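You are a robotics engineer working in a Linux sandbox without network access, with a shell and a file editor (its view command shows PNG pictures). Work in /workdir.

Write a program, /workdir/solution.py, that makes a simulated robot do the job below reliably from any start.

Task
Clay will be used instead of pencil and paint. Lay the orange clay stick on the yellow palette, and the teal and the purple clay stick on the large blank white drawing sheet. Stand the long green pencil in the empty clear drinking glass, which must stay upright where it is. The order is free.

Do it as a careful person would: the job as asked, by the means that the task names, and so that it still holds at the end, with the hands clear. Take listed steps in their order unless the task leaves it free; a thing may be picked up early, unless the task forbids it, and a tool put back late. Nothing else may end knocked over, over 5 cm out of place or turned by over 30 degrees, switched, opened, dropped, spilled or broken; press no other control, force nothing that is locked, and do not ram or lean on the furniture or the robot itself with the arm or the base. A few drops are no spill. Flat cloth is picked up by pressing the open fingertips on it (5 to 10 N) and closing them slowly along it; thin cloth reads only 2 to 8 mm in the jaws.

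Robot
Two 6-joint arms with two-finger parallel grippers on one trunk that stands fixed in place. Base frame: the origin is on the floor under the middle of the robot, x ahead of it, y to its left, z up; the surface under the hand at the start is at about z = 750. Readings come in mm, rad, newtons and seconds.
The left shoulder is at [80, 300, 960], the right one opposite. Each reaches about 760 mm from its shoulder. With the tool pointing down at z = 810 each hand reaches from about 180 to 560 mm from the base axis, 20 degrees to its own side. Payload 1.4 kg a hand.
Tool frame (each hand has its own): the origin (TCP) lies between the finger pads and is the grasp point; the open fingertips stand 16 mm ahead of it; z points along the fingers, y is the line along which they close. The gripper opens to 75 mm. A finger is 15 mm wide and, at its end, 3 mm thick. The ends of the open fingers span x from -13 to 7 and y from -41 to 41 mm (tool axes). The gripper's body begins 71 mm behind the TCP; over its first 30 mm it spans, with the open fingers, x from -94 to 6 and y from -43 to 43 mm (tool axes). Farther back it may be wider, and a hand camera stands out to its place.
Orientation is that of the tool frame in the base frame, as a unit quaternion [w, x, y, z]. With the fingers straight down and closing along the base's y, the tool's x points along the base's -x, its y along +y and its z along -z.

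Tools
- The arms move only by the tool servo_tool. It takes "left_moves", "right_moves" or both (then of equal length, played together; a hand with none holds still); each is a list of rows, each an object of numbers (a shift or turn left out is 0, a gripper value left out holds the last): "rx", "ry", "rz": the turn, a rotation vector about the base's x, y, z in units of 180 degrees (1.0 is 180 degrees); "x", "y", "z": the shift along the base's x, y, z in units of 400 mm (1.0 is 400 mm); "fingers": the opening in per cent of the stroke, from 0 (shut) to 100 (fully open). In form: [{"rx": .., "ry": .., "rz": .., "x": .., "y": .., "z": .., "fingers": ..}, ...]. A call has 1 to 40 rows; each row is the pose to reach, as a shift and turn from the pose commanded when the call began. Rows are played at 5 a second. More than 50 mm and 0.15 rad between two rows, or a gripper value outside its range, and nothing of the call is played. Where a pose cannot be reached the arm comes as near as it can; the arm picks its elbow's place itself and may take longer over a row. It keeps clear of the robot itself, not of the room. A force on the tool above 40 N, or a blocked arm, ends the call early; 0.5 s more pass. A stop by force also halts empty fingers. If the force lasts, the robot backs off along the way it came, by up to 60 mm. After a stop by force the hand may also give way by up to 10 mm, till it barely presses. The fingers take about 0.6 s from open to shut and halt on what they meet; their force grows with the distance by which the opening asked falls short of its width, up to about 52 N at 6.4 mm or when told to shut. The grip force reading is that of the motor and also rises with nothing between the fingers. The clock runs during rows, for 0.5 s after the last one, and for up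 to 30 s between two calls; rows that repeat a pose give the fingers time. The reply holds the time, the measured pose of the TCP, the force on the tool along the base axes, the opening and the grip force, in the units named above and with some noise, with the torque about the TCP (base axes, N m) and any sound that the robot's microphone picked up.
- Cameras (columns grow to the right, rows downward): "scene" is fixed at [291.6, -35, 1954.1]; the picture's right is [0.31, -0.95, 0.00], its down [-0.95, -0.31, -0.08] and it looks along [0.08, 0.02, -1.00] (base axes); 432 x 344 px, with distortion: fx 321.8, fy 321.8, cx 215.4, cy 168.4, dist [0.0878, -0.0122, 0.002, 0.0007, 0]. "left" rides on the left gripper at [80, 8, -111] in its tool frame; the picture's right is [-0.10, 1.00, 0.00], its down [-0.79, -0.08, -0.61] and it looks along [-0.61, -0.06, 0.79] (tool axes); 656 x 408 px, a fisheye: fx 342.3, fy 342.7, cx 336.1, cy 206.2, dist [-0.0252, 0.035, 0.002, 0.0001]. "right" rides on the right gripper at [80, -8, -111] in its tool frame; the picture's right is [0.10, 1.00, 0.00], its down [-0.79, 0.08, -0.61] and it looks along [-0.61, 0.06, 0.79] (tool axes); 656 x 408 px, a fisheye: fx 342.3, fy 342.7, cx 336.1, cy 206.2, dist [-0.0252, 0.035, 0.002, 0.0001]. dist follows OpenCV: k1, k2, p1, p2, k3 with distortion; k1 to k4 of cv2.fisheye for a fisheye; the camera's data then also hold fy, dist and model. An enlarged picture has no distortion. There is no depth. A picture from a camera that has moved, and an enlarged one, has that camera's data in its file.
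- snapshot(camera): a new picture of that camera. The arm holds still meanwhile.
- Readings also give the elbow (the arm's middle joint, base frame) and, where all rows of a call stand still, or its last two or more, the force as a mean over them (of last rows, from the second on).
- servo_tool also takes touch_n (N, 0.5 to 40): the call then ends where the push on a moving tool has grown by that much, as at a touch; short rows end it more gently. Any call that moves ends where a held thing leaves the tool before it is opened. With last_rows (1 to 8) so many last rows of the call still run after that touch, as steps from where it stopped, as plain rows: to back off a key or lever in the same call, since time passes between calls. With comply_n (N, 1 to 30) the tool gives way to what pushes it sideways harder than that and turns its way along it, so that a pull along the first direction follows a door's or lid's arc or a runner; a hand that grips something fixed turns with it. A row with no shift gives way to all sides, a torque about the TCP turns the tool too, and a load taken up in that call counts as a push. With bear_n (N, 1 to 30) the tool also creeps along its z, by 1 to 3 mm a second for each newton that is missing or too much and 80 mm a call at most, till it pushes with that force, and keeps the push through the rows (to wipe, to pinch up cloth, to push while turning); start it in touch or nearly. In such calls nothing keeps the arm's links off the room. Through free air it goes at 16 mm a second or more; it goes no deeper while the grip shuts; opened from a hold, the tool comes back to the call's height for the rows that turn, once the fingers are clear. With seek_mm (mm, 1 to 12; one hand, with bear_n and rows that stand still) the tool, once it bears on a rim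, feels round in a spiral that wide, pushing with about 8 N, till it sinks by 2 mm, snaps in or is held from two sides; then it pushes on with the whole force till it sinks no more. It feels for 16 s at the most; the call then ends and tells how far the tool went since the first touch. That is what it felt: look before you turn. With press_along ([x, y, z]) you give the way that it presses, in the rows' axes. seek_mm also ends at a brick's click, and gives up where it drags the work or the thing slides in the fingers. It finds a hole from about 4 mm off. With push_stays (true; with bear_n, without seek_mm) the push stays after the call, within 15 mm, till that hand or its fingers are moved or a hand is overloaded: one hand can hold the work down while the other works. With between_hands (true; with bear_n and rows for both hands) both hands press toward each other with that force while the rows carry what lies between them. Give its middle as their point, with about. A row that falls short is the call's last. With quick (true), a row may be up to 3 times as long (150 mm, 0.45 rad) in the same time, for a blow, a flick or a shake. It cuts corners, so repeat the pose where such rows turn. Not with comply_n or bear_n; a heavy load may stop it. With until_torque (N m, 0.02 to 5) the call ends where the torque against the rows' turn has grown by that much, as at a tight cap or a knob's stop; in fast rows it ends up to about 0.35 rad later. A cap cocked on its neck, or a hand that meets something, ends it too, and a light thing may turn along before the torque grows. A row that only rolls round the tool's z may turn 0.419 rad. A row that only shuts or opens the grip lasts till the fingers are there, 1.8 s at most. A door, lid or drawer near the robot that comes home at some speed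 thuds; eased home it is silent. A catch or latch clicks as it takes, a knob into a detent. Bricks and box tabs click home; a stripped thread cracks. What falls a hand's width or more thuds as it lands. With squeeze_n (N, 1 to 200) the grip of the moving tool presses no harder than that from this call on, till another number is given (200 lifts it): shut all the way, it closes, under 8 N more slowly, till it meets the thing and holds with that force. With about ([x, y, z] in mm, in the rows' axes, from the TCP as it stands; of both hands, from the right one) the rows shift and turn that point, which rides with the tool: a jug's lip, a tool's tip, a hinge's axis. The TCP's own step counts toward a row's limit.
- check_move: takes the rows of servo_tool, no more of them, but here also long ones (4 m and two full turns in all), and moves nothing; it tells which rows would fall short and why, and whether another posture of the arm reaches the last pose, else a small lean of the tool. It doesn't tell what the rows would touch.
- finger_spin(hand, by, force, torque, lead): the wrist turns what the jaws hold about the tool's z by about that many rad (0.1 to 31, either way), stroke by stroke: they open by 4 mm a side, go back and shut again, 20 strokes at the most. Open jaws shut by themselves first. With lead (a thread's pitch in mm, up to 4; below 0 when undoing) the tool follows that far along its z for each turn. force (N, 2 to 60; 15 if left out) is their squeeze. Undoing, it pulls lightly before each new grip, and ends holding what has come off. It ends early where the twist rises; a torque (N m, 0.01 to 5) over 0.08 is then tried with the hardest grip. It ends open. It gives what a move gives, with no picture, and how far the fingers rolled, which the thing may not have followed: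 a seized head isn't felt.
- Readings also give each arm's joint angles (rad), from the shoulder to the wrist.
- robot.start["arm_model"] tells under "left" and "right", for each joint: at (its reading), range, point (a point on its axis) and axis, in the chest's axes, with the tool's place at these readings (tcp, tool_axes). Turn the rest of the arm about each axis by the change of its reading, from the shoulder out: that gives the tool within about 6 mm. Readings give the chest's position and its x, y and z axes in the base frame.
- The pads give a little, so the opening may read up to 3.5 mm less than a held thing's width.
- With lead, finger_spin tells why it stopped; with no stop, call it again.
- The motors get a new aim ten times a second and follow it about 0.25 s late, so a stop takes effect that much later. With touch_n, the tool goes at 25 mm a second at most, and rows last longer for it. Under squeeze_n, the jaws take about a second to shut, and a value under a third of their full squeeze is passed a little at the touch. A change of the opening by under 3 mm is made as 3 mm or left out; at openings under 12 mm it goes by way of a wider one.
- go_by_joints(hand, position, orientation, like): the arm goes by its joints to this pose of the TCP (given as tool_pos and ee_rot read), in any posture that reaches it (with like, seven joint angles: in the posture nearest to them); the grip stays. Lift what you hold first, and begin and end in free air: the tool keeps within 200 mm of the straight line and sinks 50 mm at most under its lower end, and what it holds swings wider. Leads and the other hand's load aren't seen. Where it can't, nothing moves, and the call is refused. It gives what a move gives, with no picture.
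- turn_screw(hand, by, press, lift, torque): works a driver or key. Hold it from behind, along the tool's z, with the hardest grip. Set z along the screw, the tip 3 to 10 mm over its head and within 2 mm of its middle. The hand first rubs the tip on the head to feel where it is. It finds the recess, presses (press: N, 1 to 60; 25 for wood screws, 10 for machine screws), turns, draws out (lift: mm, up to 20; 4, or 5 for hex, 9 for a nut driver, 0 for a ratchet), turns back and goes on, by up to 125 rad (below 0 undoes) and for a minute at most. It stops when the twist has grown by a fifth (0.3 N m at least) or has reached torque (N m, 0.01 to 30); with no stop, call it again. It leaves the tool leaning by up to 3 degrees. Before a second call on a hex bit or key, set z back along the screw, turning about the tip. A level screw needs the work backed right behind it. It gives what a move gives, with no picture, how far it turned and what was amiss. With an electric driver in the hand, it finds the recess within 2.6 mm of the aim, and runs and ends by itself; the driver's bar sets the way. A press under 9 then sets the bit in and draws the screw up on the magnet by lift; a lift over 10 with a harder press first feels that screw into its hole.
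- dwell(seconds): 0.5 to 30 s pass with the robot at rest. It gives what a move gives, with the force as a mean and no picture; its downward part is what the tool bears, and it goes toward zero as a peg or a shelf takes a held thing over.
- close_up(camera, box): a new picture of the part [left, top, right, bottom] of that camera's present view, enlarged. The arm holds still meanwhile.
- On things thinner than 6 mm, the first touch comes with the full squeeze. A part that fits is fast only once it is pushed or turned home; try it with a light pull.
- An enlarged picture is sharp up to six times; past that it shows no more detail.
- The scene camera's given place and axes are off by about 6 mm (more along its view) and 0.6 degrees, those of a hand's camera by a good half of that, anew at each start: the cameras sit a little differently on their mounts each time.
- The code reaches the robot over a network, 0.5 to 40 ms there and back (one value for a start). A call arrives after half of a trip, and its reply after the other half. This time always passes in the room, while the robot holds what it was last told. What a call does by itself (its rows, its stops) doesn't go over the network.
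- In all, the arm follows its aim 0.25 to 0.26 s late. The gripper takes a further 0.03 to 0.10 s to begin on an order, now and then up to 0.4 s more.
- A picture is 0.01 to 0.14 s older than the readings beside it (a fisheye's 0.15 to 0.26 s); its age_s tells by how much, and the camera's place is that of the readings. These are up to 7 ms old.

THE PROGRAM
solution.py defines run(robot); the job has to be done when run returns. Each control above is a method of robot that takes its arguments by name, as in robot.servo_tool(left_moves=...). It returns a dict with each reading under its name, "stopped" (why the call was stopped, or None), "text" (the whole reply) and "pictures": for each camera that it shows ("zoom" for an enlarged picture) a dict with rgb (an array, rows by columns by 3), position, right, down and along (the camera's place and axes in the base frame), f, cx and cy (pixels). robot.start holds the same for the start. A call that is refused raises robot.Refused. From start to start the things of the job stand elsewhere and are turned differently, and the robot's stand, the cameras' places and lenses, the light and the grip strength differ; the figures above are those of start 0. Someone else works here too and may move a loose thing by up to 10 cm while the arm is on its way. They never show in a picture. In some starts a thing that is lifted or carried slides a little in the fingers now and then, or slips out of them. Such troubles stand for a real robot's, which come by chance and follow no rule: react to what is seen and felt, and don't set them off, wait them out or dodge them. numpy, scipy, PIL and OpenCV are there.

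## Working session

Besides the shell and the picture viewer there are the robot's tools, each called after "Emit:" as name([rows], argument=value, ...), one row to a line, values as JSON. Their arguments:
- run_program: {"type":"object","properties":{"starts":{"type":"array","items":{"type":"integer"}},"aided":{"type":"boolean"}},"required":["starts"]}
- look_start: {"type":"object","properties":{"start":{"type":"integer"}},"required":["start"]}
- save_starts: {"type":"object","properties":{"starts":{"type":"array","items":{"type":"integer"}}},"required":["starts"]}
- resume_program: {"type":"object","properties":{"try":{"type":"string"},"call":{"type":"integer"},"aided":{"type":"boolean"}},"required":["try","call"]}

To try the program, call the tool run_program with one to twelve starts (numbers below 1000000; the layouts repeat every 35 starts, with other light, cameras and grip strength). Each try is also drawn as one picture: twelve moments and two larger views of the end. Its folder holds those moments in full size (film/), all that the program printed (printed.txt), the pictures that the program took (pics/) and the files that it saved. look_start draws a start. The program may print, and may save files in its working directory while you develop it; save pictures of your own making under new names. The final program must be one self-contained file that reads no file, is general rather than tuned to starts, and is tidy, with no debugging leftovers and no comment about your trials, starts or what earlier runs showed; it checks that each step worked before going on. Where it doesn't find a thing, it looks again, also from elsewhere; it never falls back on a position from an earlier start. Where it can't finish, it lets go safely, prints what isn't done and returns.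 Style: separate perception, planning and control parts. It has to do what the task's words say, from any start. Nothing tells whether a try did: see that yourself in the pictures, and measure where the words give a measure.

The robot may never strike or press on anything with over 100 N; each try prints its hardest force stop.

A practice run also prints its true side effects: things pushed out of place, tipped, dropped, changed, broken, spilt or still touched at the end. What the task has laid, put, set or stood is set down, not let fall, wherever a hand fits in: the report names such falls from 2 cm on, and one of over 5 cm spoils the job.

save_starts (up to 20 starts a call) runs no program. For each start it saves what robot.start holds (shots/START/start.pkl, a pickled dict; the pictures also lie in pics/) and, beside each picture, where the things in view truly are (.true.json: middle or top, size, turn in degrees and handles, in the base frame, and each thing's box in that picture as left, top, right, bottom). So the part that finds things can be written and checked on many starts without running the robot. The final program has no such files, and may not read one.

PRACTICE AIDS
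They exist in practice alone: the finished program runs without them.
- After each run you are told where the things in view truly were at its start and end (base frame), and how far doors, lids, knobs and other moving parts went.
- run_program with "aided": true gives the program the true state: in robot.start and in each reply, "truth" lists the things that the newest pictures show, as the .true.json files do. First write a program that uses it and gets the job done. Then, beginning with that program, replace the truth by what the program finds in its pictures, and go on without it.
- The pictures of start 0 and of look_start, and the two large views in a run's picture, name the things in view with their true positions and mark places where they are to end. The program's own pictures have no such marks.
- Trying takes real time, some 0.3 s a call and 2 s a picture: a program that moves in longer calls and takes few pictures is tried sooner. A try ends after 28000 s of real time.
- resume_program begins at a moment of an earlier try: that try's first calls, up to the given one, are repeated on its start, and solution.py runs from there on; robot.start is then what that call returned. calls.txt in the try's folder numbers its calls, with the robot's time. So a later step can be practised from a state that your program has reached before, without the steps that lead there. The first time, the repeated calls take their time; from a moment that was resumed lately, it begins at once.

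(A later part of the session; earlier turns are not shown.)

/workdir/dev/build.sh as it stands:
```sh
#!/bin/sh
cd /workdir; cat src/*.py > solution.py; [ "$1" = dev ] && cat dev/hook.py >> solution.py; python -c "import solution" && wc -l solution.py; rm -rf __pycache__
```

Emit:
run_program(starts=[810333,318653,392071,611373,268911,617577,454443,170489,79038,15689,646705,500546])

```text
start 810333: the program ran to its end; ended at 236 s after 237 calls; force stops 0; side effects: none; picture: runs/023_start810333/film.png
truly, at the start (base frame, mm): clay stick middle [509.0, -170.0, 755.0]; paint palette middle [344.0, -329.0, 756.0], turned -34.0 degrees; clay stick middle [622.0, 57.0, 755.0]; drawing sheet middle [445.0, 135.0, 750.0], its own corners [[621.0, 182.0, 750.0], [459.0, 316.0, 750.0], [270.0, 87.0, 750.0], [431.0, -47.0, 750.0]], 100% lying open; clay stick middle [552.0, 311.0, 755.0]; pencil middle [542.0, -57.0, 753.0], turned -155.0 degrees; water glass middle [648.0, -94.0, 816.0], turned -58.0 degrees; phone power button middle [309.0, -138.0, 754.0], slid to -0.0 (shut 0.0, open 1.0); mobile phone middle [340.0, -118.0, 754.0], turned 142.0 degrees; water jug middle [624.0, -370.0, 815.0], turned 175.0 degrees; phone volume button middle [285.0, -120.0, 754.0], slid to -0.0 (shut 0.0, open 1.0); modelling clay box middle [752.0, 266.0, 760.0], turned 140.0 degrees; paint box middle [736.0, -234.0, 758.0], turned 47.0 degrees; clay tray middle [752.0, 266.0, 754.0], slid to -0.0 (shut 0.0, open 150.0); pale paper sheet middle [792.0, 176.0, 750.0], its own corners [[971.0, 140.0, 750.0], [885.0, 332.0, 750.0], [614.0, 212.0, 750.0], [699.0, 20.0, 750.0]], 100% lying open; clay box flap middle [813.0, 215.0, 759.0], turned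 to 0.0 degrees (shut 0.0, open 170.0)
truly, at the end (base frame, mm): clay stick middle [340.0, -321.0, 767.0]; paint palette middle [344.0, -329.0, 756.0], turned -34.0 degrees; clay stick middle [459.0, 143.0, 755.0]; drawing sheet middle [447.0, 134.0, 750.0], its own corners [[622.0, 182.0, 750.0], [460.0, 316.0, 750.0], [271.0, 86.0, 750.0], [433.0, -47.0, 750.0]], 100% lying open; clay stick middle [495.0, 209.0, 755.0]; pencil middle [636.0, -88.0, 847.0], turned 143.0 degrees; water glass middle [648.0, -94.0, 816.0], turned -58.0 degrees; mobile phone middle [340.0, -118.0, 754.0], turned 142.0 degrees; water jug middle [624.0, -370.0, 815.0], turned 175.0 degrees
truly, parts that move: phone power button slides from 0 (shut) to 1 (open) mm: -0 at the start, -0 to -0 on the way, -0 at the end; phone volume button slides from 0 (shut) to 1 (open) mm: -0 at the start, -0 to -0 on the way, -0 at the end; clay tray slides from 0 (shut) to 150 (open) mm: -0 at the start, -0 to -0 on the way, -0 at the end; clay box flap turns from 0 (shut) to 170 (open) degrees: 0 at the start, 0 to 0 on the way, 0 at the end

start 318653: the program ran to its end; ended at 254 s after 249 calls; force stops 0; side effects: none; picture: runs/023_start318653/film.png
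truly, at the start (base frame, mm): clay stick middle [509.0, -170.0, 755.0]; paint palette middle [344.0, -329.0, 756.0], turned -34.0 degrees; clay stick middle [622.0, 57.0, 755.0]; drawing sheet middle [445.0, 135.0, 750.0], its own corners [[621.0, 182.0, 750.0], [459.0, 316.0, 750.0], [270.0, 87.0, 750.0], [431.0, -47.0, 750.0]], 100% lying open; clay stick middle [552.0, 311.0, 755.0]; pencil middle [542.0, -57.0, 753.0], turned -155.0 degrees; water glass middle [648.0, -94.0, 816.0], turned -58.0 degrees; phone power button middle [309.0, -138.0, 754.0], slid to -0.0 (shut 0.0, open 1.0); mobile phone middle [340.0, -118.0, 754.0], turned 142.0 degrees; water jug middle [624.0, -370.0, 815.0], turned 175.0 degrees; phone volume button middle [285.0, -120.0, 754.0], slid to -0.0 (shut 0.0, open 1.0); modelling clay box middle [752.0, 266.0, 760.0], turned 140.0 degrees; paint box middle [736.0, -234.0, 758.0], turned 47.0 degrees; pale paper sheet middle [792.0, 176.0, 750.0], its own corners [[971.0, 140.0, 750.0], [885.0, 332.0, 750.0], [614.0, 212.0, 750.0], [699.0, 20.0, 750.0]], 100% lying open
truly, at the end (base frame, mm): clay stick middle [339.0, -332.0, 767.0]; paint palette middle [344.0, -328.0, 756.0], turned -34.0 degrees; clay stick middle [418.0, 89.0, 755.0]; drawing sheet middle [438.0, 127.0, 750.0], its own corners [[613.0, 179.0, 750.0], [448.0, 309.0, 750.0], [264.0, 76.0, 750.0], [428.0, -54.0, 750.0]], 100% lying open; clay stick middle [488.0, 188.0, 755.0]; pencil middle [635.0, -99.0, 847.0], turned -163.0 degrees; water glass middle [648.0, -94.0, 816.0], turned -58.0 degrees; mobile phone middle [340.0, -118.0, 754.0], turned 142.0 degrees
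truly, parts that move: phone power button slides from 0 (shut) to 1 (open) mm: -0 at the start, -0 to -0 on the way, -0 at the end; phone volume button slides from 0 (shut) to 1 (open) mm: -0 at the start, -0 to -0 on the way, -0 at the end; clay box flap turns from 0 (shut) to 170 (open) degrees: 0 at the start, 0 to 0 on the way, 0 at the end; clay tray slides from 0 (shut) to 150 (open) mm: -0 at the start, -0 to -0 on the way, -0 at the end

start 392071: the program ran to its end; ended at 625 s after 619 calls; force stops 0; side effects: none; picture: runs/023_start392071/film.png
truly, at the start (base frame, mm): clay stick middle [530.0, 190.0, 755.0]; paint palette middle [472.0, -65.0, 756.0], turned 22.0 degrees; clay stick middle [450.0, 430.0, 755.0]; drawing sheet middle [269.0, 360.0, 750.0], its own corners [[360.0, 518.0, 750.0], [151.0, 498.0, 750.0], [179.0, 202.0, 750.0], [388.0, 222.0, 750.0]], 100% lying open; clay stick middle [220.0, 560.0, 755.0]; pencil middle [375.0, 179.0, 753.0], turned 3.0 degrees; water glass middle [509.0, 247.0, 816.0], turned -10.0 degrees; mobile phone middle [374.0, 107.0, 754.0], turned -173.0 degrees; phone power button middle [366.0, 71.0, 754.0], slid to -0.0 (shut 0.0, open 1.0); phone volume button middle [336.0, 67.0, 754.0], slid to -0.0 (shut 0.0, open 1.0); sketch book middle [480.0, -592.0, 959.0], turned 92.0 degrees; sketch book middle [510.0, -598.0, 941.0], turned 90.0 degrees; paper sheet middle [566.0, 579.0, 751.0], its own corners [[685.0, 717.0, 750.0], [475.0, 737.0, 751.0], [449.0, 441.0, 755.0], [657.0, 421.0, 750.0]], 100% lying open; paper sheet middle [630.0, 555.0, 750.0], its own corners [[754.0, 688.0, 750.0], [546.0, 717.0, 751.0], [505.0, 423.0, 750.0], [713.0, 394.0, 750.0]], 100%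 lying open; pale paper sheet middle [486.0, 635.0, 750.0], its own corners [[637.0, 736.0, 750.0], [441.0, 811.0, 750.0], [334.0, 534.0, 750.0], [530.0, 458.0, 750.0]], 100% lying open; paint box middle [735.0, 305.0, 758.0], turned 92.0 degrees
truly, at the end (base frame, mm): clay stick middle [489.0, -67.0, 767.0]; paint palette middle [476.0, -66.0, 756.0], turned 21.0 degrees; clay stick middle [309.0, 294.0, 755.0]; drawing sheet middle [267.0, 362.0, 750.0], its own corners [[359.0, 519.0, 750.0], [150.0, 501.0, 750.0], [176.0, 205.0, 750.0], [385.0, 224.0, 750.0]], 100% lying open; clay stick middle [273.0, 394.0, 755.0]; pencil middle [514.0, 262.0, 847.0], turned -96.0 degrees; water glass middle [509.0, 247.0, 816.0], turned -9.0 degrees; sea shell middle [235.0, -575.0, 946.0], turned 98.0 degrees; mobile phone middle [374.0, 107.0, 754.0], turned -173.0 degrees; jar candle middle [345.0, -580.0, 979.0], turned 180.0 degrees; sketch book middle [480.0, -592.0, 959.0], turned 92.0 degrees; sketch book middle [510.0, -598.0, 941.0], turned 90.0 degrees
truly, parts that move: phone power button slides from 0 (shut) to 1 (open) mm: -0 at the start, -0 to -0 on the way, -0 at the end; phone volume button slides from 0 (shut) to 1 (open) mm: -0 at the start, -0 to -0 on the way, -0 at the end; clay tray slides from 0 (shut) to 150 (open) mm: -0 at the start, -0 to -0 on the way, -0 at the end; clay box flap turns from 0 (shut) to 170 (open) degrees: 0 at the start, 0 to 0 on the way, 0 at the end
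Looking again: a move was stopped: stopped in row 4 (left hand): the held thing left the tool; the commanded pose is now the measured one.
Looking again: the fingers do not get round the orange clay stick.
Looking again: the fingers do not get round the orange clay stick.
Looking again: the fingers do not get round the orange clay stick.
Looking again: the fingers do not get round the orange clay stick.
Looking again: the hand does not get to its place.

start 611373: the program ran to its end; ended at 217 s after 215 calls; force stops 0; side effects: none; picture: runs/023_start611373/film.png
truly, at the start (base frame, mm): clay stick middle [509.0, -170.0, 755.0]; paint palette middle [415.0, -309.0, 756.0], turned -43.0 degrees; clay stick middle [622.0, 57.0, 755.0]; drawing sheet middle [445.0, 135.0, 750.0], its own corners [[621.0, 182.0, 750.0], [459.0, 316.0, 750.0], [270.0, 87.0, 750.0], [431.0, -47.0, 750.0]], 100% lying open; clay stick middle [552.0, 311.0, 755.0]; pencil middle [527.0, -42.0, 753.0], turned -104.0 degrees; water glass middle [635.0, -120.0, 816.0], turned -116.0 degrees; phone power button middle [309.0, -138.0, 754.0], slid to -0.0 (shut 0.0, open 1.0); mobile phone middle [340.0, -118.0, 754.0], turned 142.0 degrees; water jug middle [624.0, -370.0, 815.0], turned 175.0 degrees; phone volume button middle [285.0, -120.0, 754.0], slid to -0.0 (shut 0.0, open 1.0); paint box middle [736.0, -234.0, 758.0], turned 47.0 degrees; modelling clay box middle [752.0, 266.0, 760.0], turned 140.0 degrees; clay tray middle [752.0, 266.0, 754.0], slid to -0.0 (shut 0.0, open 150.0); pale paper sheet middle [792.0, 176.0, 750.0], its own corners [[971.0, 140.0, 750.0], [885.0, 332.0, 750.0], [614.0, 212.0, 750.0], [699.0, 20.0, 750.0]], 100%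 lying open; clay box flap middle [813.0, 215.0, 759.0], turned to 0.0 degrees (shut 0.0, open 170.0)
truly, at the end (base frame, mm): clay stick middle [414.0, -310.0, 767.0]; paint palette middle [417.0, -307.0, 756.0], turned -43.0 degrees; clay stick middle [435.0, 120.0, 755.0]; drawing sheet middle [444.0, 128.0, 750.0], its own corners [[619.0, 178.0, 750.0], [456.0, 310.0, 750.0], [270.0, 79.0, 750.0], [433.0, -53.0, 750.0]], 100% lying open; clay stick middle [479.0, 174.0, 755.0]; pencil middle [619.0, -126.0, 847.0], turned 40.0 degrees; water glass middle [635.0, -120.0, 816.0], turned -116.0 degrees; mobile phone middle [340.0, -118.0, 754.0], turned 142.0 degrees
truly, parts that move: phone power button slides from 0 (shut) to 1 (open) mm: -0 at the start, -0 to -0 on the way, -0 at the end; phone volume button slides from 0 (shut) to 1 (open) mm: -0 at the start, -0 to -0 on the way, -0 at the end; clay tray slides from 0 (shut) to 150 (open) mm: -0 at the start, -0 to -0 on the way, -0 at the end; clay box flap turns from 0 (shut) to 170 (open) degrees: 0 at the start, 0 to 0 on the way, 0 at the end

start 268911: the program ran to its end; ended at 290 s after 264 calls; force stops 0; side effects: none; picture: runs/023_start268911/film.png
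truly, at the start (base frame, mm): clay stick middle [474.0, -205.0, 755.0]; paint palette middle [294.0, -322.0, 756.0], turned 116.0 degrees; clay stick middle [587.0, 21.0, 755.0]; drawing sheet middle [410.0, 99.0, 750.0], its own corners [[585.0, 147.0, 750.0], [423.0, 281.0, 750.0], [234.0, 52.0, 750.0], [396.0, -82.0, 750.0]], 100% lying open; clay stick middle [516.0, 276.0, 755.0]; pencil middle [515.0, -83.0, 753.0], turned -130.0 degrees; water glass middle [550.0, -161.0, 816.0], turned 1.0 degrees; water jug middle [589.0, -405.0, 815.0], turned 175.0 degrees; mobile phone middle [305.0, -153.0, 754.0], turned 142.0 degrees; phone power button middle [273.0, -174.0, 754.0], slid to -0.0 (shut 0.0, open 1.0); phone volume button middle [250.0, -155.0, 754.0], slid to -0.0 (shut 0.0, open 1.0); paint box middle [700.0, -269.0, 758.0], turned 47.0 degrees; modelling clay box middle [717.0, 231.0, 760.0], turned 140.0 degrees; pale paper sheet middle [757.0, 141.0, 750.0], its own corners [[935.0, 105.0, 750.0], [850.0, 297.0, 750.0], [579.0, 176.0, 750.0], [664.0, -16.0, 750.0]], 100% lying open; clay box flap middle [778.0, 180.0, 759.0], turned to 0.0 degrees (shut 0.0, open 170.0); art brush middle [803.0, -293.0, 755.0], turned 47.0 degrees
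truly, at the end (base frame, mm): clay stick middle [310.0, -317.0, 767.0]; paint palette middle [294.0, -322.0, 756.0], turned 116.0 degrees; clay stick middle [419.0, 97.0, 755.0]; drawing sheet middle [417.0, 105.0, 750.0], its own corners [[594.0, 147.0, 750.0], [436.0, 286.0, 750.0], [240.0, 62.0, 750.0], [398.0, -76.0, 750.0]], 100% lying open; clay stick middle [466.0, 168.0, 755.0]; pencil middle [542.0, -148.0, 847.0], turned 116.0 degrees; water glass middle [550.0, -161.0, 816.0], turned 1.0 degrees; phone volume button middle [250.0, -155.0, 754.0], slid to -0.0 (shut 0.0, open 1.0); mobile phone middle [305.0, -153.0, 754.0], turned 142.0 degrees; water jug middle [589.0, -405.0, 815.0], turned 175.0 degrees
truly, parts that move: phone power button slides from 0 (shut) to 1 (open) mm: -0 at the start, -0 to -0 on the way, -0 at the end; phone volume button slides from 0 (shut) to 1 (open) mm: -0 at the start, -0 to -0 on the way, -0 at the end; clay box flap turns from 0 (shut) to 170 (open) degrees: 0 at the start, 0 to 0 on the way, 0 at the end; clay tray slides from 0 (shut) to 150 (open) mm: -0 at the start, -0 to -0 on the way, -0 at the end
Looking again: the pencil's low end is not to be seen.
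Looking again: the pencil's low end is not to be seen.

start 617577: the program ran to its end; ended at 222 s after 199 calls; force stops 0; side effects: none; picture: runs/023_start617577/film.png
truly, at the start (base frame, mm): clay stick middle [474.0, -205.0, 755.0]; paint palette middle [372.0, -320.0, 756.0], turned 45.0 degrees; clay stick middle [587.0, 21.0, 755.0]; drawing sheet middle [410.0, 99.0, 750.0], its own corners [[585.0, 147.0, 750.0], [423.0, 281.0, 750.0], [234.0, 52.0, 750.0], [396.0, -82.0, 750.0]], 100% lying open; clay stick middle [516.0, 276.0, 755.0]; pencil middle [545.0, -66.0, 753.0], turned 126.0 degrees; water glass middle [518.0, -159.0, 816.0], turned 116.0 degrees; mobile phone middle [305.0, -153.0, 754.0], turned 142.0 degrees; water jug middle [589.0, -405.0, 815.0], turned 175.0 degrees; phone power button middle [273.0, -174.0, 754.0], slid to -0.0 (shut 0.0, open 1.0); phone volume button middle [250.0, -155.0, 754.0], slid to -0.0 (shut 0.0, open 1.0); paint box middle [700.0, -269.0, 758.0], turned 47.0 degrees; modelling clay box middle [717.0, 231.0, 760.0], turned 140.0 degrees; clay tray middle [717.0, 230.0, 754.0], slid to -0.0 (shut 0.0, open 150.0); pale paper sheet middle [757.0, 141.0, 750.0], its own corners [[935.0, 105.0, 750.0], [850.0, 297.0, 750.0], [579.0, 176.0, 750.0], [664.0, -16.0, 750.0]], 100% lying open; clay box flap middle [778.0, 180.0, 759.0], turned to 0.0 degrees (shut 0.0, open 170.0)
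truly, at the end (base frame, mm): clay stick middle [368.0, -345.0, 767.0]; paint palette middle [373.0, -320.0, 756.0], turned 45.0 degrees; clay stick middle [397.0, 80.0, 755.0]; drawing sheet middle [404.0, 88.0, 750.0], its own corners [[575.0, 150.0, 750.0], [403.0, 270.0, 750.0], [233.0, 26.0, 750.0], [406.0, -94.0, 750.0]], 100% lying open; clay stick middle [447.0, 152.0, 755.0]; pencil middle [504.0, -169.0, 848.0], turned -143.0 degrees; water glass middle [518.0, -159.0, 816.0], turned 116.0 degrees; mobile phone middle [305.0, -153.0, 754.0], turned 142.0 degrees; water jug middle [589.0, -405.0, 815.0], turned 175.0 degrees
truly, parts that move: phone power button slides from 0 (shut) to 1 (open) mm: -0 at the start, -0 to -0 on the way, -0 at the end; phone volume button slides from 0 (shut) to 1 (open) mm: -0 at the start, -0 to -0 on the way, -0 at the end; clay tray slides from 0 (shut) to 150 (open) mm: -0 at the start, -0 to -0 on the way, -0 at the end; clay box flap turns from 0 (shut) to 170 (open) degrees: 0 at the start, 0 to 0 on the way, 0 at the end

start 454443: the program ran to its end; ended at 218 s after 203 calls; force stops 0; side effects: none; picture: runs/023_start454443/film.png
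truly, at the start (base frame, mm): clay stick middle [474.0, -205.0, 755.0]; paint palette middle [310.0, -369.0, 756.0], turned -130.0 degrees; clay stick middle [587.0, 21.0, 755.0]; drawing sheet middle [410.0, 99.0, 750.0], its own corners [[585.0, 147.0, 750.0], [423.0, 281.0, 750.0], [234.0, 52.0, 750.0], [396.0, -82.0, 750.0]], 100% lying open; clay stick middle [516.0, 276.0, 755.0]; pencil middle [460.0, -35.0, 753.0], turned 40.0 degrees; water glass middle [629.0, -127.0, 816.0], turned 35.0 degrees; mobile phone middle [305.0, -153.0, 754.0], turned 142.0 degrees; phone power button middle [273.0, -174.0, 754.0], slid to -0.0 (shut 0.0, open 1.0); water jug middle [589.0, -405.0, 815.0], turned 175.0 degrees; phone volume button middle [250.0, -155.0, 754.0], slid to -0.0 (shut 0.0, open 1.0); paint box middle [700.0, -269.0, 758.0], turned 47.0 degrees; modelling clay box middle [717.0, 231.0, 760.0], turned 140.0 degrees; pale paper sheet middle [757.0, 141.0, 750.0], its own corners [[935.0, 105.0, 750.0], [850.0, 297.0, 750.0], [579.0, 176.0, 750.0], [664.0, -16.0, 750.0]], 100% lying open; clay box flap middle [778.0, 180.0, 759.0], turned to 0.0 degrees (shut 0.0, open 170.0); art brush middle [803.0, -293.0, 755.0], turned 47.0 degrees
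truly, at the end (base frame, mm): clay stick middle [276.0, -368.0, 767.0]; paint palette middle [308.0, -369.0, 756.0], turned -130.0 degrees; clay stick middle [415.0, 97.0, 755.0]; drawing sheet middle [414.0, 102.0, 750.0], its own corners [[591.0, 146.0, 750.0], [432.0, 283.0, 750.0], [238.0, 59.0, 750.0], [397.0, -79.0, 750.0]], 100% lying open; clay stick middle [455.0, 162.0, 755.0]; pencil middle [630.0, -111.0, 847.0], turned -102.0 degrees; water glass middle [629.0, -127.0, 816.0], turned 35.0 degrees; phone power button middle [273.0, -174.0, 754.0], slid to -0.0 (shut 0.0, open 1.0); phone volume button middle [250.0, -155.0, 754.0], slid to -0.0 (shut 0.0, open 1.0); sketch book middle [-115.0, -723.0, 959.0], turned 47.0 degrees; mobile phone middle [305.0, -153.0, 754.0], turned 142.0 degrees; sketch book middle [-98.0, -748.0, 941.0], turned 45.0 degrees; water jug middle [589.0, -405.0, 815.0], turned 175.0 degrees
truly, parts that move: phone power button slides from 0 (shut) to 1 (open) mm: -0 at the start, -0 to -0 on the way, -0 at the end; phone volume button slides from 0 (shut) to 1 (open) mm: -0 at the start, -0 to -0 on the way, -0 at the end; clay box flap turns from 0 (shut) to 170 (open) degrees: 0 at the start, 0 to 0 on the way, 0 at the end; clay tray slides from 0 (shut) to 150 (open) mm: -0 at the start, -0 to -0 on the way, -0 at the end

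start 170489: the program ran to its end; ended at 210 s after 203 calls; force stops 0; side effects: none; picture: runs/023_start170489/film.png
truly, at the start (base frame, mm): clay stick middle [474.0, -205.0, 755.0]; paint palette middle [364.0, -324.0, 756.0], turned 147.0 degrees; clay stick middle [587.0, 21.0, 755.0]; drawing sheet middle [410.0, 99.0, 750.0], its own corners [[585.0, 147.0, 750.0], [423.0, 281.0, 750.0], [234.0, 52.0, 750.0], [396.0, -82.0, 750.0]], 100% lying open; clay stick middle [516.0, 276.0, 755.0]; pencil middle [493.0, -45.0, 753.0], turned 38.0 degrees; water glass middle [563.0, -137.0, 816.0], turned -166.0 degrees; mobile phone middle [305.0, -153.0, 754.0], turned 142.0 degrees; phone power button middle [273.0, -174.0, 754.0], slid to -0.0 (shut 0.0, open 1.0); water jug middle [589.0, -405.0, 815.0], turned 175.0 degrees; phone volume button middle [250.0, -155.0, 754.0], slid to -0.0 (shut 0.0, open 1.0); paint box middle [700.0, -269.0, 758.0], turned 47.0 degrees; modelling clay box middle [717.0, 231.0, 760.0], turned 140.0 degrees; clay tray middle [717.0, 230.0, 754.0], slid to -0.0 (shut 0.0, open 150.0); pale paper sheet middle [757.0, 141.0, 750.0], its own corners [[935.0, 105.0, 750.0], [850.0, 297.0, 750.0], [579.0, 176.0, 750.0], [664.0, -16.0, 750.0]], 100% lying open; clay box flap middle [778.0, 180.0, 759.0], turned to 0.0 degrees (shut 0.0, open 170.0)
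truly, at the end (base frame, mm): clay stick middle [367.0, -316.0, 767.0]; paint palette middle [366.0, -324.0, 756.0], turned 147.0 degrees; clay stick middle [397.0, 72.0, 755.0]; drawing sheet middle [401.0, 90.0, 750.0], its own corners [[574.0, 145.0, 750.0], [406.0, 271.0, 750.0], [228.0, 34.0, 750.0], [396.0, -92.0, 750.0]], 100% lying open; clay stick middle [435.0, 138.0, 755.0]; pencil middle [567.0, -121.0, 848.0], turned -92.0 degrees; water glass middle [563.0, -137.0, 816.0], turned -166.0 degrees; mobile phone middle [305.0, -153.0, 754.0], turned 142.0 degrees; water jug middle [589.0, -405.0, 815.0], turned 175.0 degrees
truly, parts that move: phone power button slides from 0 (shut) to 1 (open) mm: -0 at the start, -0 to -0 on the way, -0 at the end; phone volume button slides from 0 (shut) to 1 (open) mm: -0 at the start, -0 to -0 on the way, -0 at the end; clay tray slides from 0 (shut) to 150 (open) mm: -0 at the start, -0 to -0 on the way, -0 at the end; clay box flap turns from 0 (shut) to 170 (open) degrees: 0 at the start, 0 to 0 on the way, 0 at the end

start 79038: the program ran to its end; ended at 331 s after 322 calls; force stops 0; side effects: none; picture: runs/023_start79038/film.png
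truly, at the start (base frame, mm): clay stick middle [439.0, -241.0, 755.0]; paint palette middle [290.0, -366.0, 756.0], turned 28.0 degrees; clay stick middle [552.0, -14.0, 755.0]; drawing sheet middle [374.0, 64.0, 750.0], its own corners [[550.0, 112.0, 750.0], [388.0, 245.0, 750.0], [199.0, 16.0, 750.0], [361.0, -117.0, 750.0]], 100% lying open; clay stick middle [481.0, 240.0, 755.0]; pencil middle [414.0, -81.0, 753.0], turned 44.0 degrees; water glass middle [516.0, -206.0, 816.0], turned 79.0 degrees; water jug middle [554.0, -440.0, 815.0], turned 175.0 degrees; mobile phone middle [269.0, -189.0, 754.0], turned 142.0 degrees; phone power button middle [238.0, -209.0, 754.0], slid to -0.0 (shut 0.0, open 1.0); phone volume button middle [215.0, -190.0, 754.0], slid to -0.0 (shut 0.0, open 1.0); paint box middle [665.0, -304.0, 758.0], turned 47.0 degrees; modelling clay box middle [681.0, 195.0, 760.0], turned 140.0 degrees; clay tray middle [682.0, 195.0, 754.0], slid to -0.0 (shut 0.0, open 150.0); clay box flap middle [743.0, 144.0, 759.0], turned to 0.0 degrees (shut 0.0, open 170.0); pale paper sheet middle [722.0, 105.0, 750.0], its own corners [[900.0, 70.0, 750.0], [815.0, 262.0, 750.0], [543.0, 141.0, 750.0], [629.0, -51.0, 750.0]], 100% lying open
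truly, at the end (base frame, mm): clay stick middle [293.0, -397.0, 766.0]; paint palette middle [288.0, -367.0, 756.0], turned 28.0 degrees; clay stick middle [367.0, 42.0, 755.0]; drawing sheet middle [375.0, 56.0, 750.0], its own corners [[545.0, 120.0, 750.0], [372.0, 238.0, 750.0], [204.0, -7.0, 750.0], [377.0, -125.0, 750.0]], 100% lying open; clay stick middle [418.0, 128.0, 755.0]; pencil middle [525.0, -215.0, 845.0], turned 108.0 degrees; water glass middle [516.0, -206.0, 816.0], turned 78.0 degrees; phone volume button middle [215.0, -190.0, 754.0], slid to -0.0 (shut 0.0, open 1.0); mobile phone middle [269.0, -189.0, 754.0], turned 142.0 degrees; water jug middle [554.0, -440.0, 815.0], turned 175.0 degrees
truly, parts that move: phone power button slides from 0 (shut) to 1 (open) mm: -0 at the start, -0 to -0 on the way, -0 at the end; phone volume button slides from 0 (shut) to 1 (open) mm: -0 at the start, -0 to -0 on the way, -0 at the end; clay tray slides from 0 (shut) to 150 (open) mm: -0 at the start, -0 to -0 on the way, -0 at the end; clay box flap turns from 0 (shut) to 170 (open) degrees: 0 at the start, 0 to 0 on the way, 0 at the end
Looking again: the fingers do not get round the pencil.
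Looking again: the hand does not get to its place.
Looking again: the hand does not get to its place.

start 15689: the program ran to its end; ended at 231 s after 228 calls; force stops 0; side effects: none; picture: runs/023_start15689/film.png
truly, at the start (base frame, mm): clay stick middle [509.0, -170.0, 755.0]; paint palette middle [370.0, -309.0, 756.0], turned -119.0 degrees; clay stick middle [622.0, 57.0, 755.0]; drawing sheet middle [445.0, 135.0, 750.0], its own corners [[621.0, 182.0, 750.0], [459.0, 316.0, 750.0], [270.0, 87.0, 750.0], [431.0, -47.0, 750.0]], 100% lying open; clay stick middle [552.0, 311.0, 755.0]; pencil middle [494.0, -59.0, 753.0], turned -145.0 degrees; water glass middle [604.0, -85.0, 816.0], turned 78.0 degrees; phone power button middle [309.0, -138.0, 754.0], slid to -0.0 (shut 0.0, open 1.0); mobile phone middle [340.0, -118.0, 754.0], turned 142.0 degrees; water jug middle [624.0, -370.0, 815.0], turned 175.0 degrees; phone volume button middle [285.0, -120.0, 754.0], slid to -0.0 (shut 0.0, open 1.0); paint box middle [736.0, -234.0, 758.0], turned 47.0 degrees; modelling clay box middle [752.0, 266.0, 760.0], turned 140.0 degrees; clay tray middle [752.0, 266.0, 754.0], slid to -0.0 (shut 0.0, open 150.0); pale paper sheet middle [792.0, 176.0, 750.0], its own corners [[971.0, 140.0, 750.0], [885.0, 332.0, 750.0], [614.0, 212.0, 750.0], [699.0, 20.0, 750.0]], 100% lying open; clay box flap middle [813.0, 215.0, 759.0], turned to 0.0 degrees (shut 0.0, open 170.0)
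truly, at the end (base frame, mm): clay stick middle [383.0, -285.0, 767.0]; paint palette middle [375.0, -309.0, 756.0], turned -119.0 degrees; clay stick middle [452.0, 129.0, 755.0]; drawing sheet middle [450.0, 134.0, 750.0], its own corners [[624.0, 185.0, 750.0], [459.0, 315.0, 750.0], [275.0, 82.0, 750.0], [440.0, -48.0, 750.0]], 100% lying open; clay stick middle [494.0, 208.0, 755.0]; pencil middle [588.0, -87.0, 848.0], turned -163.0 degrees; water glass middle [604.0, -85.0, 816.0], turned 78.0 degrees; mobile phone middle [340.0, -118.0, 754.0], turned 142.0 degrees; water jug middle [624.0, -370.0, 815.0], turned 175.0 degrees
truly, parts that move: phone power button slides from 0 (shut) to 1 (open) mm: -0 at the start, -0 to -0 on the way, -0 at the end; phone volume button slides from 0 (shut) to 1 (open) mm: -0 at the start, -0 to -0 on the way, -0 at the end; clay tray slides from 0 (shut) to 150 (open) mm: -0 at the start, -0 to -0 on the way, -0 at the end; clay box flap turns from 0 (shut) to 170 (open) degrees: 0 at the start, 0 to 0 on the way, 0 at the end

start 646705: the program ran to its end; ended at 213 s after 215 calls; force stops 0; side effects: none; picture: runs/023_start646705/film.png
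truly, at the start (base frame, mm): clay stick middle [509.0, -170.0, 755.0]; paint palette middle [337.0, -311.0, 756.0], turned 30.0 degrees; clay stick middle [622.0, 57.0, 755.0]; drawing sheet middle [445.0, 135.0, 750.0], its own corners [[621.0, 182.0, 750.0], [459.0, 316.0, 750.0], [270.0, 87.0, 750.0], [431.0, -47.0, 750.0]], 100% lying open; clay stick middle [552.0, 311.0, 755.0]; pencil middle [532.0, -21.0, 753.0], turned 61.0 degrees; water glass middle [595.0, -160.0, 816.0], turned -164.0 degrees; phone power button middle [309.0, -138.0, 754.0], slid to -0.0 (shut 0.0, open 1.0); mobile phone middle [340.0, -118.0, 754.0], turned 142.0 degrees; water jug middle [624.0, -370.0, 815.0], turned 175.0 degrees; phone volume button middle [285.0, -120.0, 754.0], slid to -0.0 (shut 0.0, open 1.0); modelling clay box middle [752.0, 266.0, 760.0], turned 140.0 degrees; paint box middle [736.0, -234.0, 758.0], turned 47.0 degrees; clay tray middle [752.0, 266.0, 754.0], slid to -0.0 (shut 0.0, open 150.0); pale paper sheet middle [792.0, 176.0, 750.0], its own corners [[971.0, 140.0, 750.0], [885.0, 332.0, 750.0], [614.0, 212.0, 750.0], [699.0, 20.0, 750.0]], 100% lying open; clay box flap middle [813.0, 215.0, 759.0], turned to 0.0 degrees (shut 0.0, open 170.0)
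truly, at the end (base frame, mm): clay stick middle [330.0, -334.0, 767.0]; paint palette middle [337.0, -311.0, 756.0], turned 30.0 degrees; clay stick middle [420.0, 95.0, 755.0]; drawing sheet middle [449.0, 138.0, 750.0], its own corners [[625.0, 182.0, 750.0], [466.0, 319.0, 750.0], [272.0, 94.0, 750.0], [431.0, -43.0, 750.0]], 100% lying open; clay stick middle [496.0, 184.0, 755.0]; pencil middle [582.0, -165.0, 847.0], turned 21.0 degrees; water glass middle [595.0, -160.0, 816.0], turned -164.0 degrees; mobile phone middle [340.0, -118.0, 754.0], turned 142.0 degrees
truly, parts that move: phone power button slides from 0 (shut) to 1 (open) mm: -0 at the start, -0 to -0 on the way, -0 at the end; phone volume button slides from 0 (shut) to 1 (open) mm: -0 at the start, -0 to -0 on the way, -0 at the end; clay tray slides from 0 (shut) to 150 (open) mm: -0 at the start, -0 to -0 on the way, -0 at the end; clay box flap turns from 0 (shut) to 170 (open) degrees: 0 at the start, 0 to 0 on the way, 0 at the end

start 500546: the program ran to its end; ended at 233 s after 218 calls; force stops 0; side effects: none; picture: runs/023_start500546/film.png
truly, at the start (base frame, mm): clay stick middle [474.0, -205.0, 755.0]; paint palette middle [300.0, -372.0, 756.0], turned -121.0 degrees; clay stick middle [587.0, 21.0, 755.0]; drawing sheet middle [410.0, 99.0, 750.0], its own corners [[585.0, 147.0, 750.0], [423.0, 281.0, 750.0], [234.0, 52.0, 750.0], [396.0, -82.0, 750.0]], 100% lying open; clay stick middle [516.0, 276.0, 755.0]; pencil middle [518.0, -57.0, 753.0], turned -153.0 degrees; water glass middle [580.0, -134.0, 816.0], turned 134.0 degrees; mobile phone middle [305.0, -153.0, 754.0], turned 142.0 degrees; water jug middle [589.0, -405.0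, 815.0], turned 175.0 degrees; phone power button middle [273.0, -174.0, 754.0], slid to -0.0 (shut 0.0, open 1.0); phone volume button middle [250.0, -155.0, 754.0], slid to -0.0 (shut 0.0, open 1.0); paint box middle [700.0, -269.0, 758.0], turned 47.0 degrees; modelling clay box middle [717.0, 231.0, 760.0], turned 140.0 degrees; pale paper sheet middle [757.0, 141.0, 750.0], its own corners [[935.0, 105.0, 750.0], [850.0, 297.0, 750.0], [579.0, 176.0, 750.0], [664.0, -16.0, 750.0]], 100% lying open; clay box flap middle [778.0, 180.0, 759.0], turned to 0.0 degrees (shut 0.0, open 170.0); art brush middle [803.0, -293.0, 755.0], turned 47.0 degrees
truly, at the end (base frame, mm): clay stick middle [290.0, -374.0, 767.0]; paint palette middle [307.0, -374.0, 756.0], turned -121.0 degrees; clay stick middle [385.0, 68.0, 755.0]; drawing sheet middle [411.0, 99.0, 750.0], its own corners [[586.0, 150.0, 750.0], [421.0, 280.0, 750.0], [236.0, 48.0, 750.0], [401.0, -83.0, 750.0]], 100% lying open; clay stick middle [446.0, 152.0, 755.0]; pencil middle [598.0, -133.0, 849.0], turned -8.0 degrees; water glass middle [580.0, -134.0, 816.0], turned 133.0 degrees; phone volume button middle [250.0, -155.0, 754.0], slid to -0.0 (shut 0.0, open 1.0); mobile phone middle [305.0, -153.0, 754.0], turned 142.0 degrees; water jug middle [589.0, -405.0, 815.0], turned 175.0 degrees
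truly, parts that move: phone power button slides from 0 (shut) to 1 (open) mm: -0 at the start, -0 to -0 on the way, -0 at the end; phone volume button slides from 0 (shut) to 1 (open) mm: -0 at the start, -0 to -0 on the way, -0 at the end; clay box flap turns from 0 (shut) to 170 (open) degrees: 0 at the start, 0 to 0 on the way, 0 at the end; clay tray slides from 0 (shut) to 150 (open) mm: -0 at the start, -0 to -0 on the way, -0 at the end
```

View /workdir/runs/023_start392071/film.png

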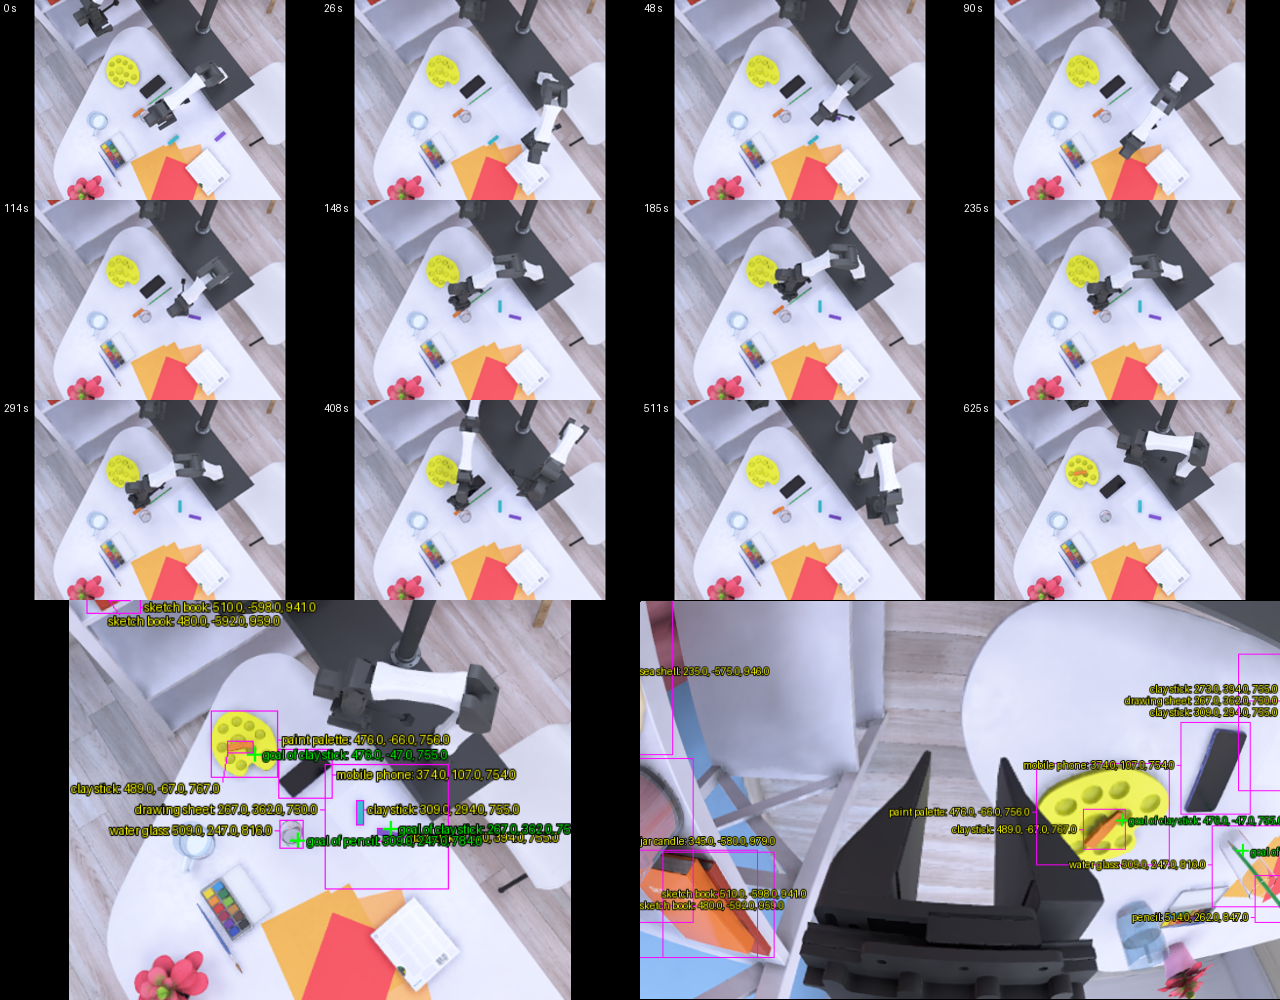

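```bash
cd /workdir; head -c 900 runs/023_start392071/calls.txt; echo; ls runs/023_start392071/pics | wc -l; ls runs/023_start392071/pics | head -8; cat dev/hook.py; cat dev/tr.py
```

```text
1 1.4 s servo_tool
2 2.7 s servo_tool
3 5.7 s servo_tool
4 7.6 s servo_tool
5 7.6 s close_up
6 7.7 s close_up
7 7.7 s close_up
8 7.8 s close_up
9 7.8 s close_up
10 7.9 s close_up
11 7.9 s close_up
12 8.0 s close_up
13 11.4 s servo_tool
14 11.4 s close_up
15 11.5 s close_up
16 21.2 s servo_tool
17 24.9 s servo_tool
18 25.0 s snapshot
19 25.3 s close_up
20 26.4 s servo_tool
21 28.5 s servo_tool
22 29.2 s servo_tool
23 29.3 s snapshot
24 30.3 s servo_tool
25 31.0 s servo_tool
26 31.8 s servo_tool
27 32.5 s servo_tool
28 33.2 s servo_tool
29 34.0 s servo_tool
30 34.7 s servo_tool
31 34.7 s snapshot
32 35.6 s servo_tool
33 36.3 s servo_tool
34 37.0 s servo_tool
35 39.6 s servo_tool
36 40.3 s servo_tool
37 42.0 s servo_tool
38 44.7 s servo_tool
39 44.8 s snapshot
40 44.9 s close_up
41 46.3 s servo_tool
42 47.0 s servo_tool
43 47.8 s servo_tool
44 48.5 s servo_tool
45 49.2 s servo_tool
46 50.0 
412
000_left.json
000_left.png
000_right.json
000_right.png
000_scene.json
000_scene.png
006_zoom.json
006_zoom.png


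# ---- dev hook (not in the final file)
import pickle as _pk, time as _tm, functools as _ft, traceback as _tb
_T=[]; _LOG=[]; _D=[0]
def _f(v):
    if isinstance(v,Pose):
        if v.p.ndim>1: return f"path->{_f(v[-1])}"
        z=v.R[:,2]; return f"P{np.round(v.p,1).tolist()}tilt{np.degrees(np.arccos(np.clip(-z[2],-1,1))):.0f}"
    if isinstance(v,Pick): g=v.grip; return f"Pick({v.colour},{v.hand},cost{v.cost:.1f},c{v.clearance:.0f},{_f(v.bar)},s{g.slide:.0f} p{np.degrees(g.pitch):.0f} r{np.degrees(g.roll):.0f} y{np.degrees(g.yaw):.0f} m{g.margin:.0f} surf{v.surface:.1f})"
    if isinstance(v,Bar): return f"Bar{np.round(v.centre,1).tolist()}{np.round(v.axis,2).tolist()}"
    if isinstance(v,Vessel): return f"V{np.round(v.foot[:2],1).tolist()}"
    if isinstance(v,Hand): return v.name
    if isinstance(v,Goal): return f"Goal({v.cost:.1f},{_f(v.pose)})"
    if isinstance(v,Insertion): return f"Ins(az{np.degrees(v.azimuth):.0f} lean{np.round(np.degrees(v.lean[:2]))} swing{np.degrees(v.swing):.0f} tilt{np.round(np.degrees(v.tilt[:2]))})"
    if isinstance(v,Scene): return ' '.join([f"{k[:2]}{np.round(b.centre[:2]).tolist()}" for k,b in v.bars.items()]+[f"{k[:2]}{np.round(a.middle[:2]).tolist()}" for k,a in v.areas.items()]+[_f(v.glass),*map(_f,v.jugs),f"stands={v.pencil_stands}"])
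    if isinstance(v,np.ndarray): return str(np.round(v,1).tolist()) if v.size<7 else f"arr{v.shape}"
    if isinstance(v,(float,np.floating)): return f"{v:.1f}"
    if v is None or isinstance(v,(str,int,bool,np.bool_)): return str(v)
    return type(v).__name__
def _say(s): _T.append(f"{len(_LOG):3} "+' '*_D[0]+s)
def _wrap(fn,name,after=None,skip=1):
    @_ft.wraps(fn)
    def w(*a,**k):
        _say(f"{name}({', '.join(map(_f,a[skip:]))})"); _D[0]+=1; n=len(_T)
        try: r=fn(*a,**k)
        except Trouble as e: _say(f"!! {e}"); raise
        finally: _D[0]-=1
        s=(_f(r) if r is not None else '')+(' '+after(*a) if after else '')
        if len(_T)==n: _T[-1]+=' = '+s
        elif s: _say(f" = {s}")
        return r
    return w
for _c,_ns in ((Job,'travel stand_clear search_for search_for_sheet overlook put_back sight check_glass recalibrate choose fetch set_down lay_stick stand_pencil aim_pencil wind_up nudge'),(Hand,'settle touch_down rise_to'),(Planner,'')):
    for _n in _ns.split():
        if hasattr(_c,_n): setattr(_c,_n,_wrap(getattr(_c,_n),_n))
Job.survey=_wrap(Job.survey,'survey',lambda j:_f(j.scene))
Job.measure_pencil=_wrap(Job.measure_pencil,'measure',lambda j,h:f"{_f(h.load)} low {_f(h.load.in_base(h.pose).at(93.5))} {_f(j.scene.glass)}")
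Hand.grip=_wrap(Hand.grip,'grip',lambda h,l:f"gap {h.gap} F {h.link.readings[h.name+'_gripper_force']}")
Hand.set_opening=_wrap(Hand.set_opening,'open',lambda h,l:f"gap {h.gap}")
Hand.follow=_wrap(Hand.follow,'.',lambda h,p,*a:f"err{_f(h.pose.p-np.reshape(p.p,(-1,3))[-1])} at z{h.pose.p[2]} F{h.link.readings[h.name+'_wrist_force']} gap {h.gap}")
find_pencil_end=_wrap(find_pencil_end,'find_end')
class _Proxy:
    def __init__(s,r): s._r=r; s.start=r.start; s.Refused=r.Refused
    def __getattr__(s,n):
        def call(**k):
            r=getattr(s._r,n)(**k); c={a:b for a,b in r.items() if a!='pictures'}
            c['pictures']={a:{x:y for x,y in p.items() if x!='rgb'} for a,p in (r.get('pictures') or {}).items()}
            _LOG.append((n,k,c)); return r
        return call
_run=run
def run(robot):
    t=_tm.time()
    try: _run(_Proxy(robot))
    except Exception: _T.append(_tb.format_exc()); print(_T[-1][-700:])
    finally:
        open('trace.txt','w').write('\n'.join(_T)); _pk.dump(_LOG,open('log.pkl','wb')); print(f"calls {len(_LOG)} real {_tm.time()-t:.0f}s")
import sys,re,glob
d=sorted(glob.glob('runs/*'+sys.argv[1]))[-1]; a,b=(int(sys.argv[2]),int(sys.argv[3])) if len(sys.argv)>3 else (0,9999); dots=len(sys.argv)>4
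for l in open(d+'/trace.txt'):
    l=l.rstrip()
    m=re.match(r'\s*(\d+) ',l)
    if m and not a<=int(m[1])<=b: continue
    if not dots and re.match(r'\s*\d+ +(\.\(|settle|open|rise|check_glass\(\) = $|stand_clear|fetch|set_down)',l): continue
    l=re.sub(r'sight\(\w+, Pick\(.*?surf([\d.]+)\)\) = Pick\(.*?(Bar.*?\].*?\]).*',r'sight@\1 = \2',l)
    print(l.replace(', ',',')[:200])
```

```bash
cd /workdir && dev/build.sh dev
```

```text
1910 solution.py
```

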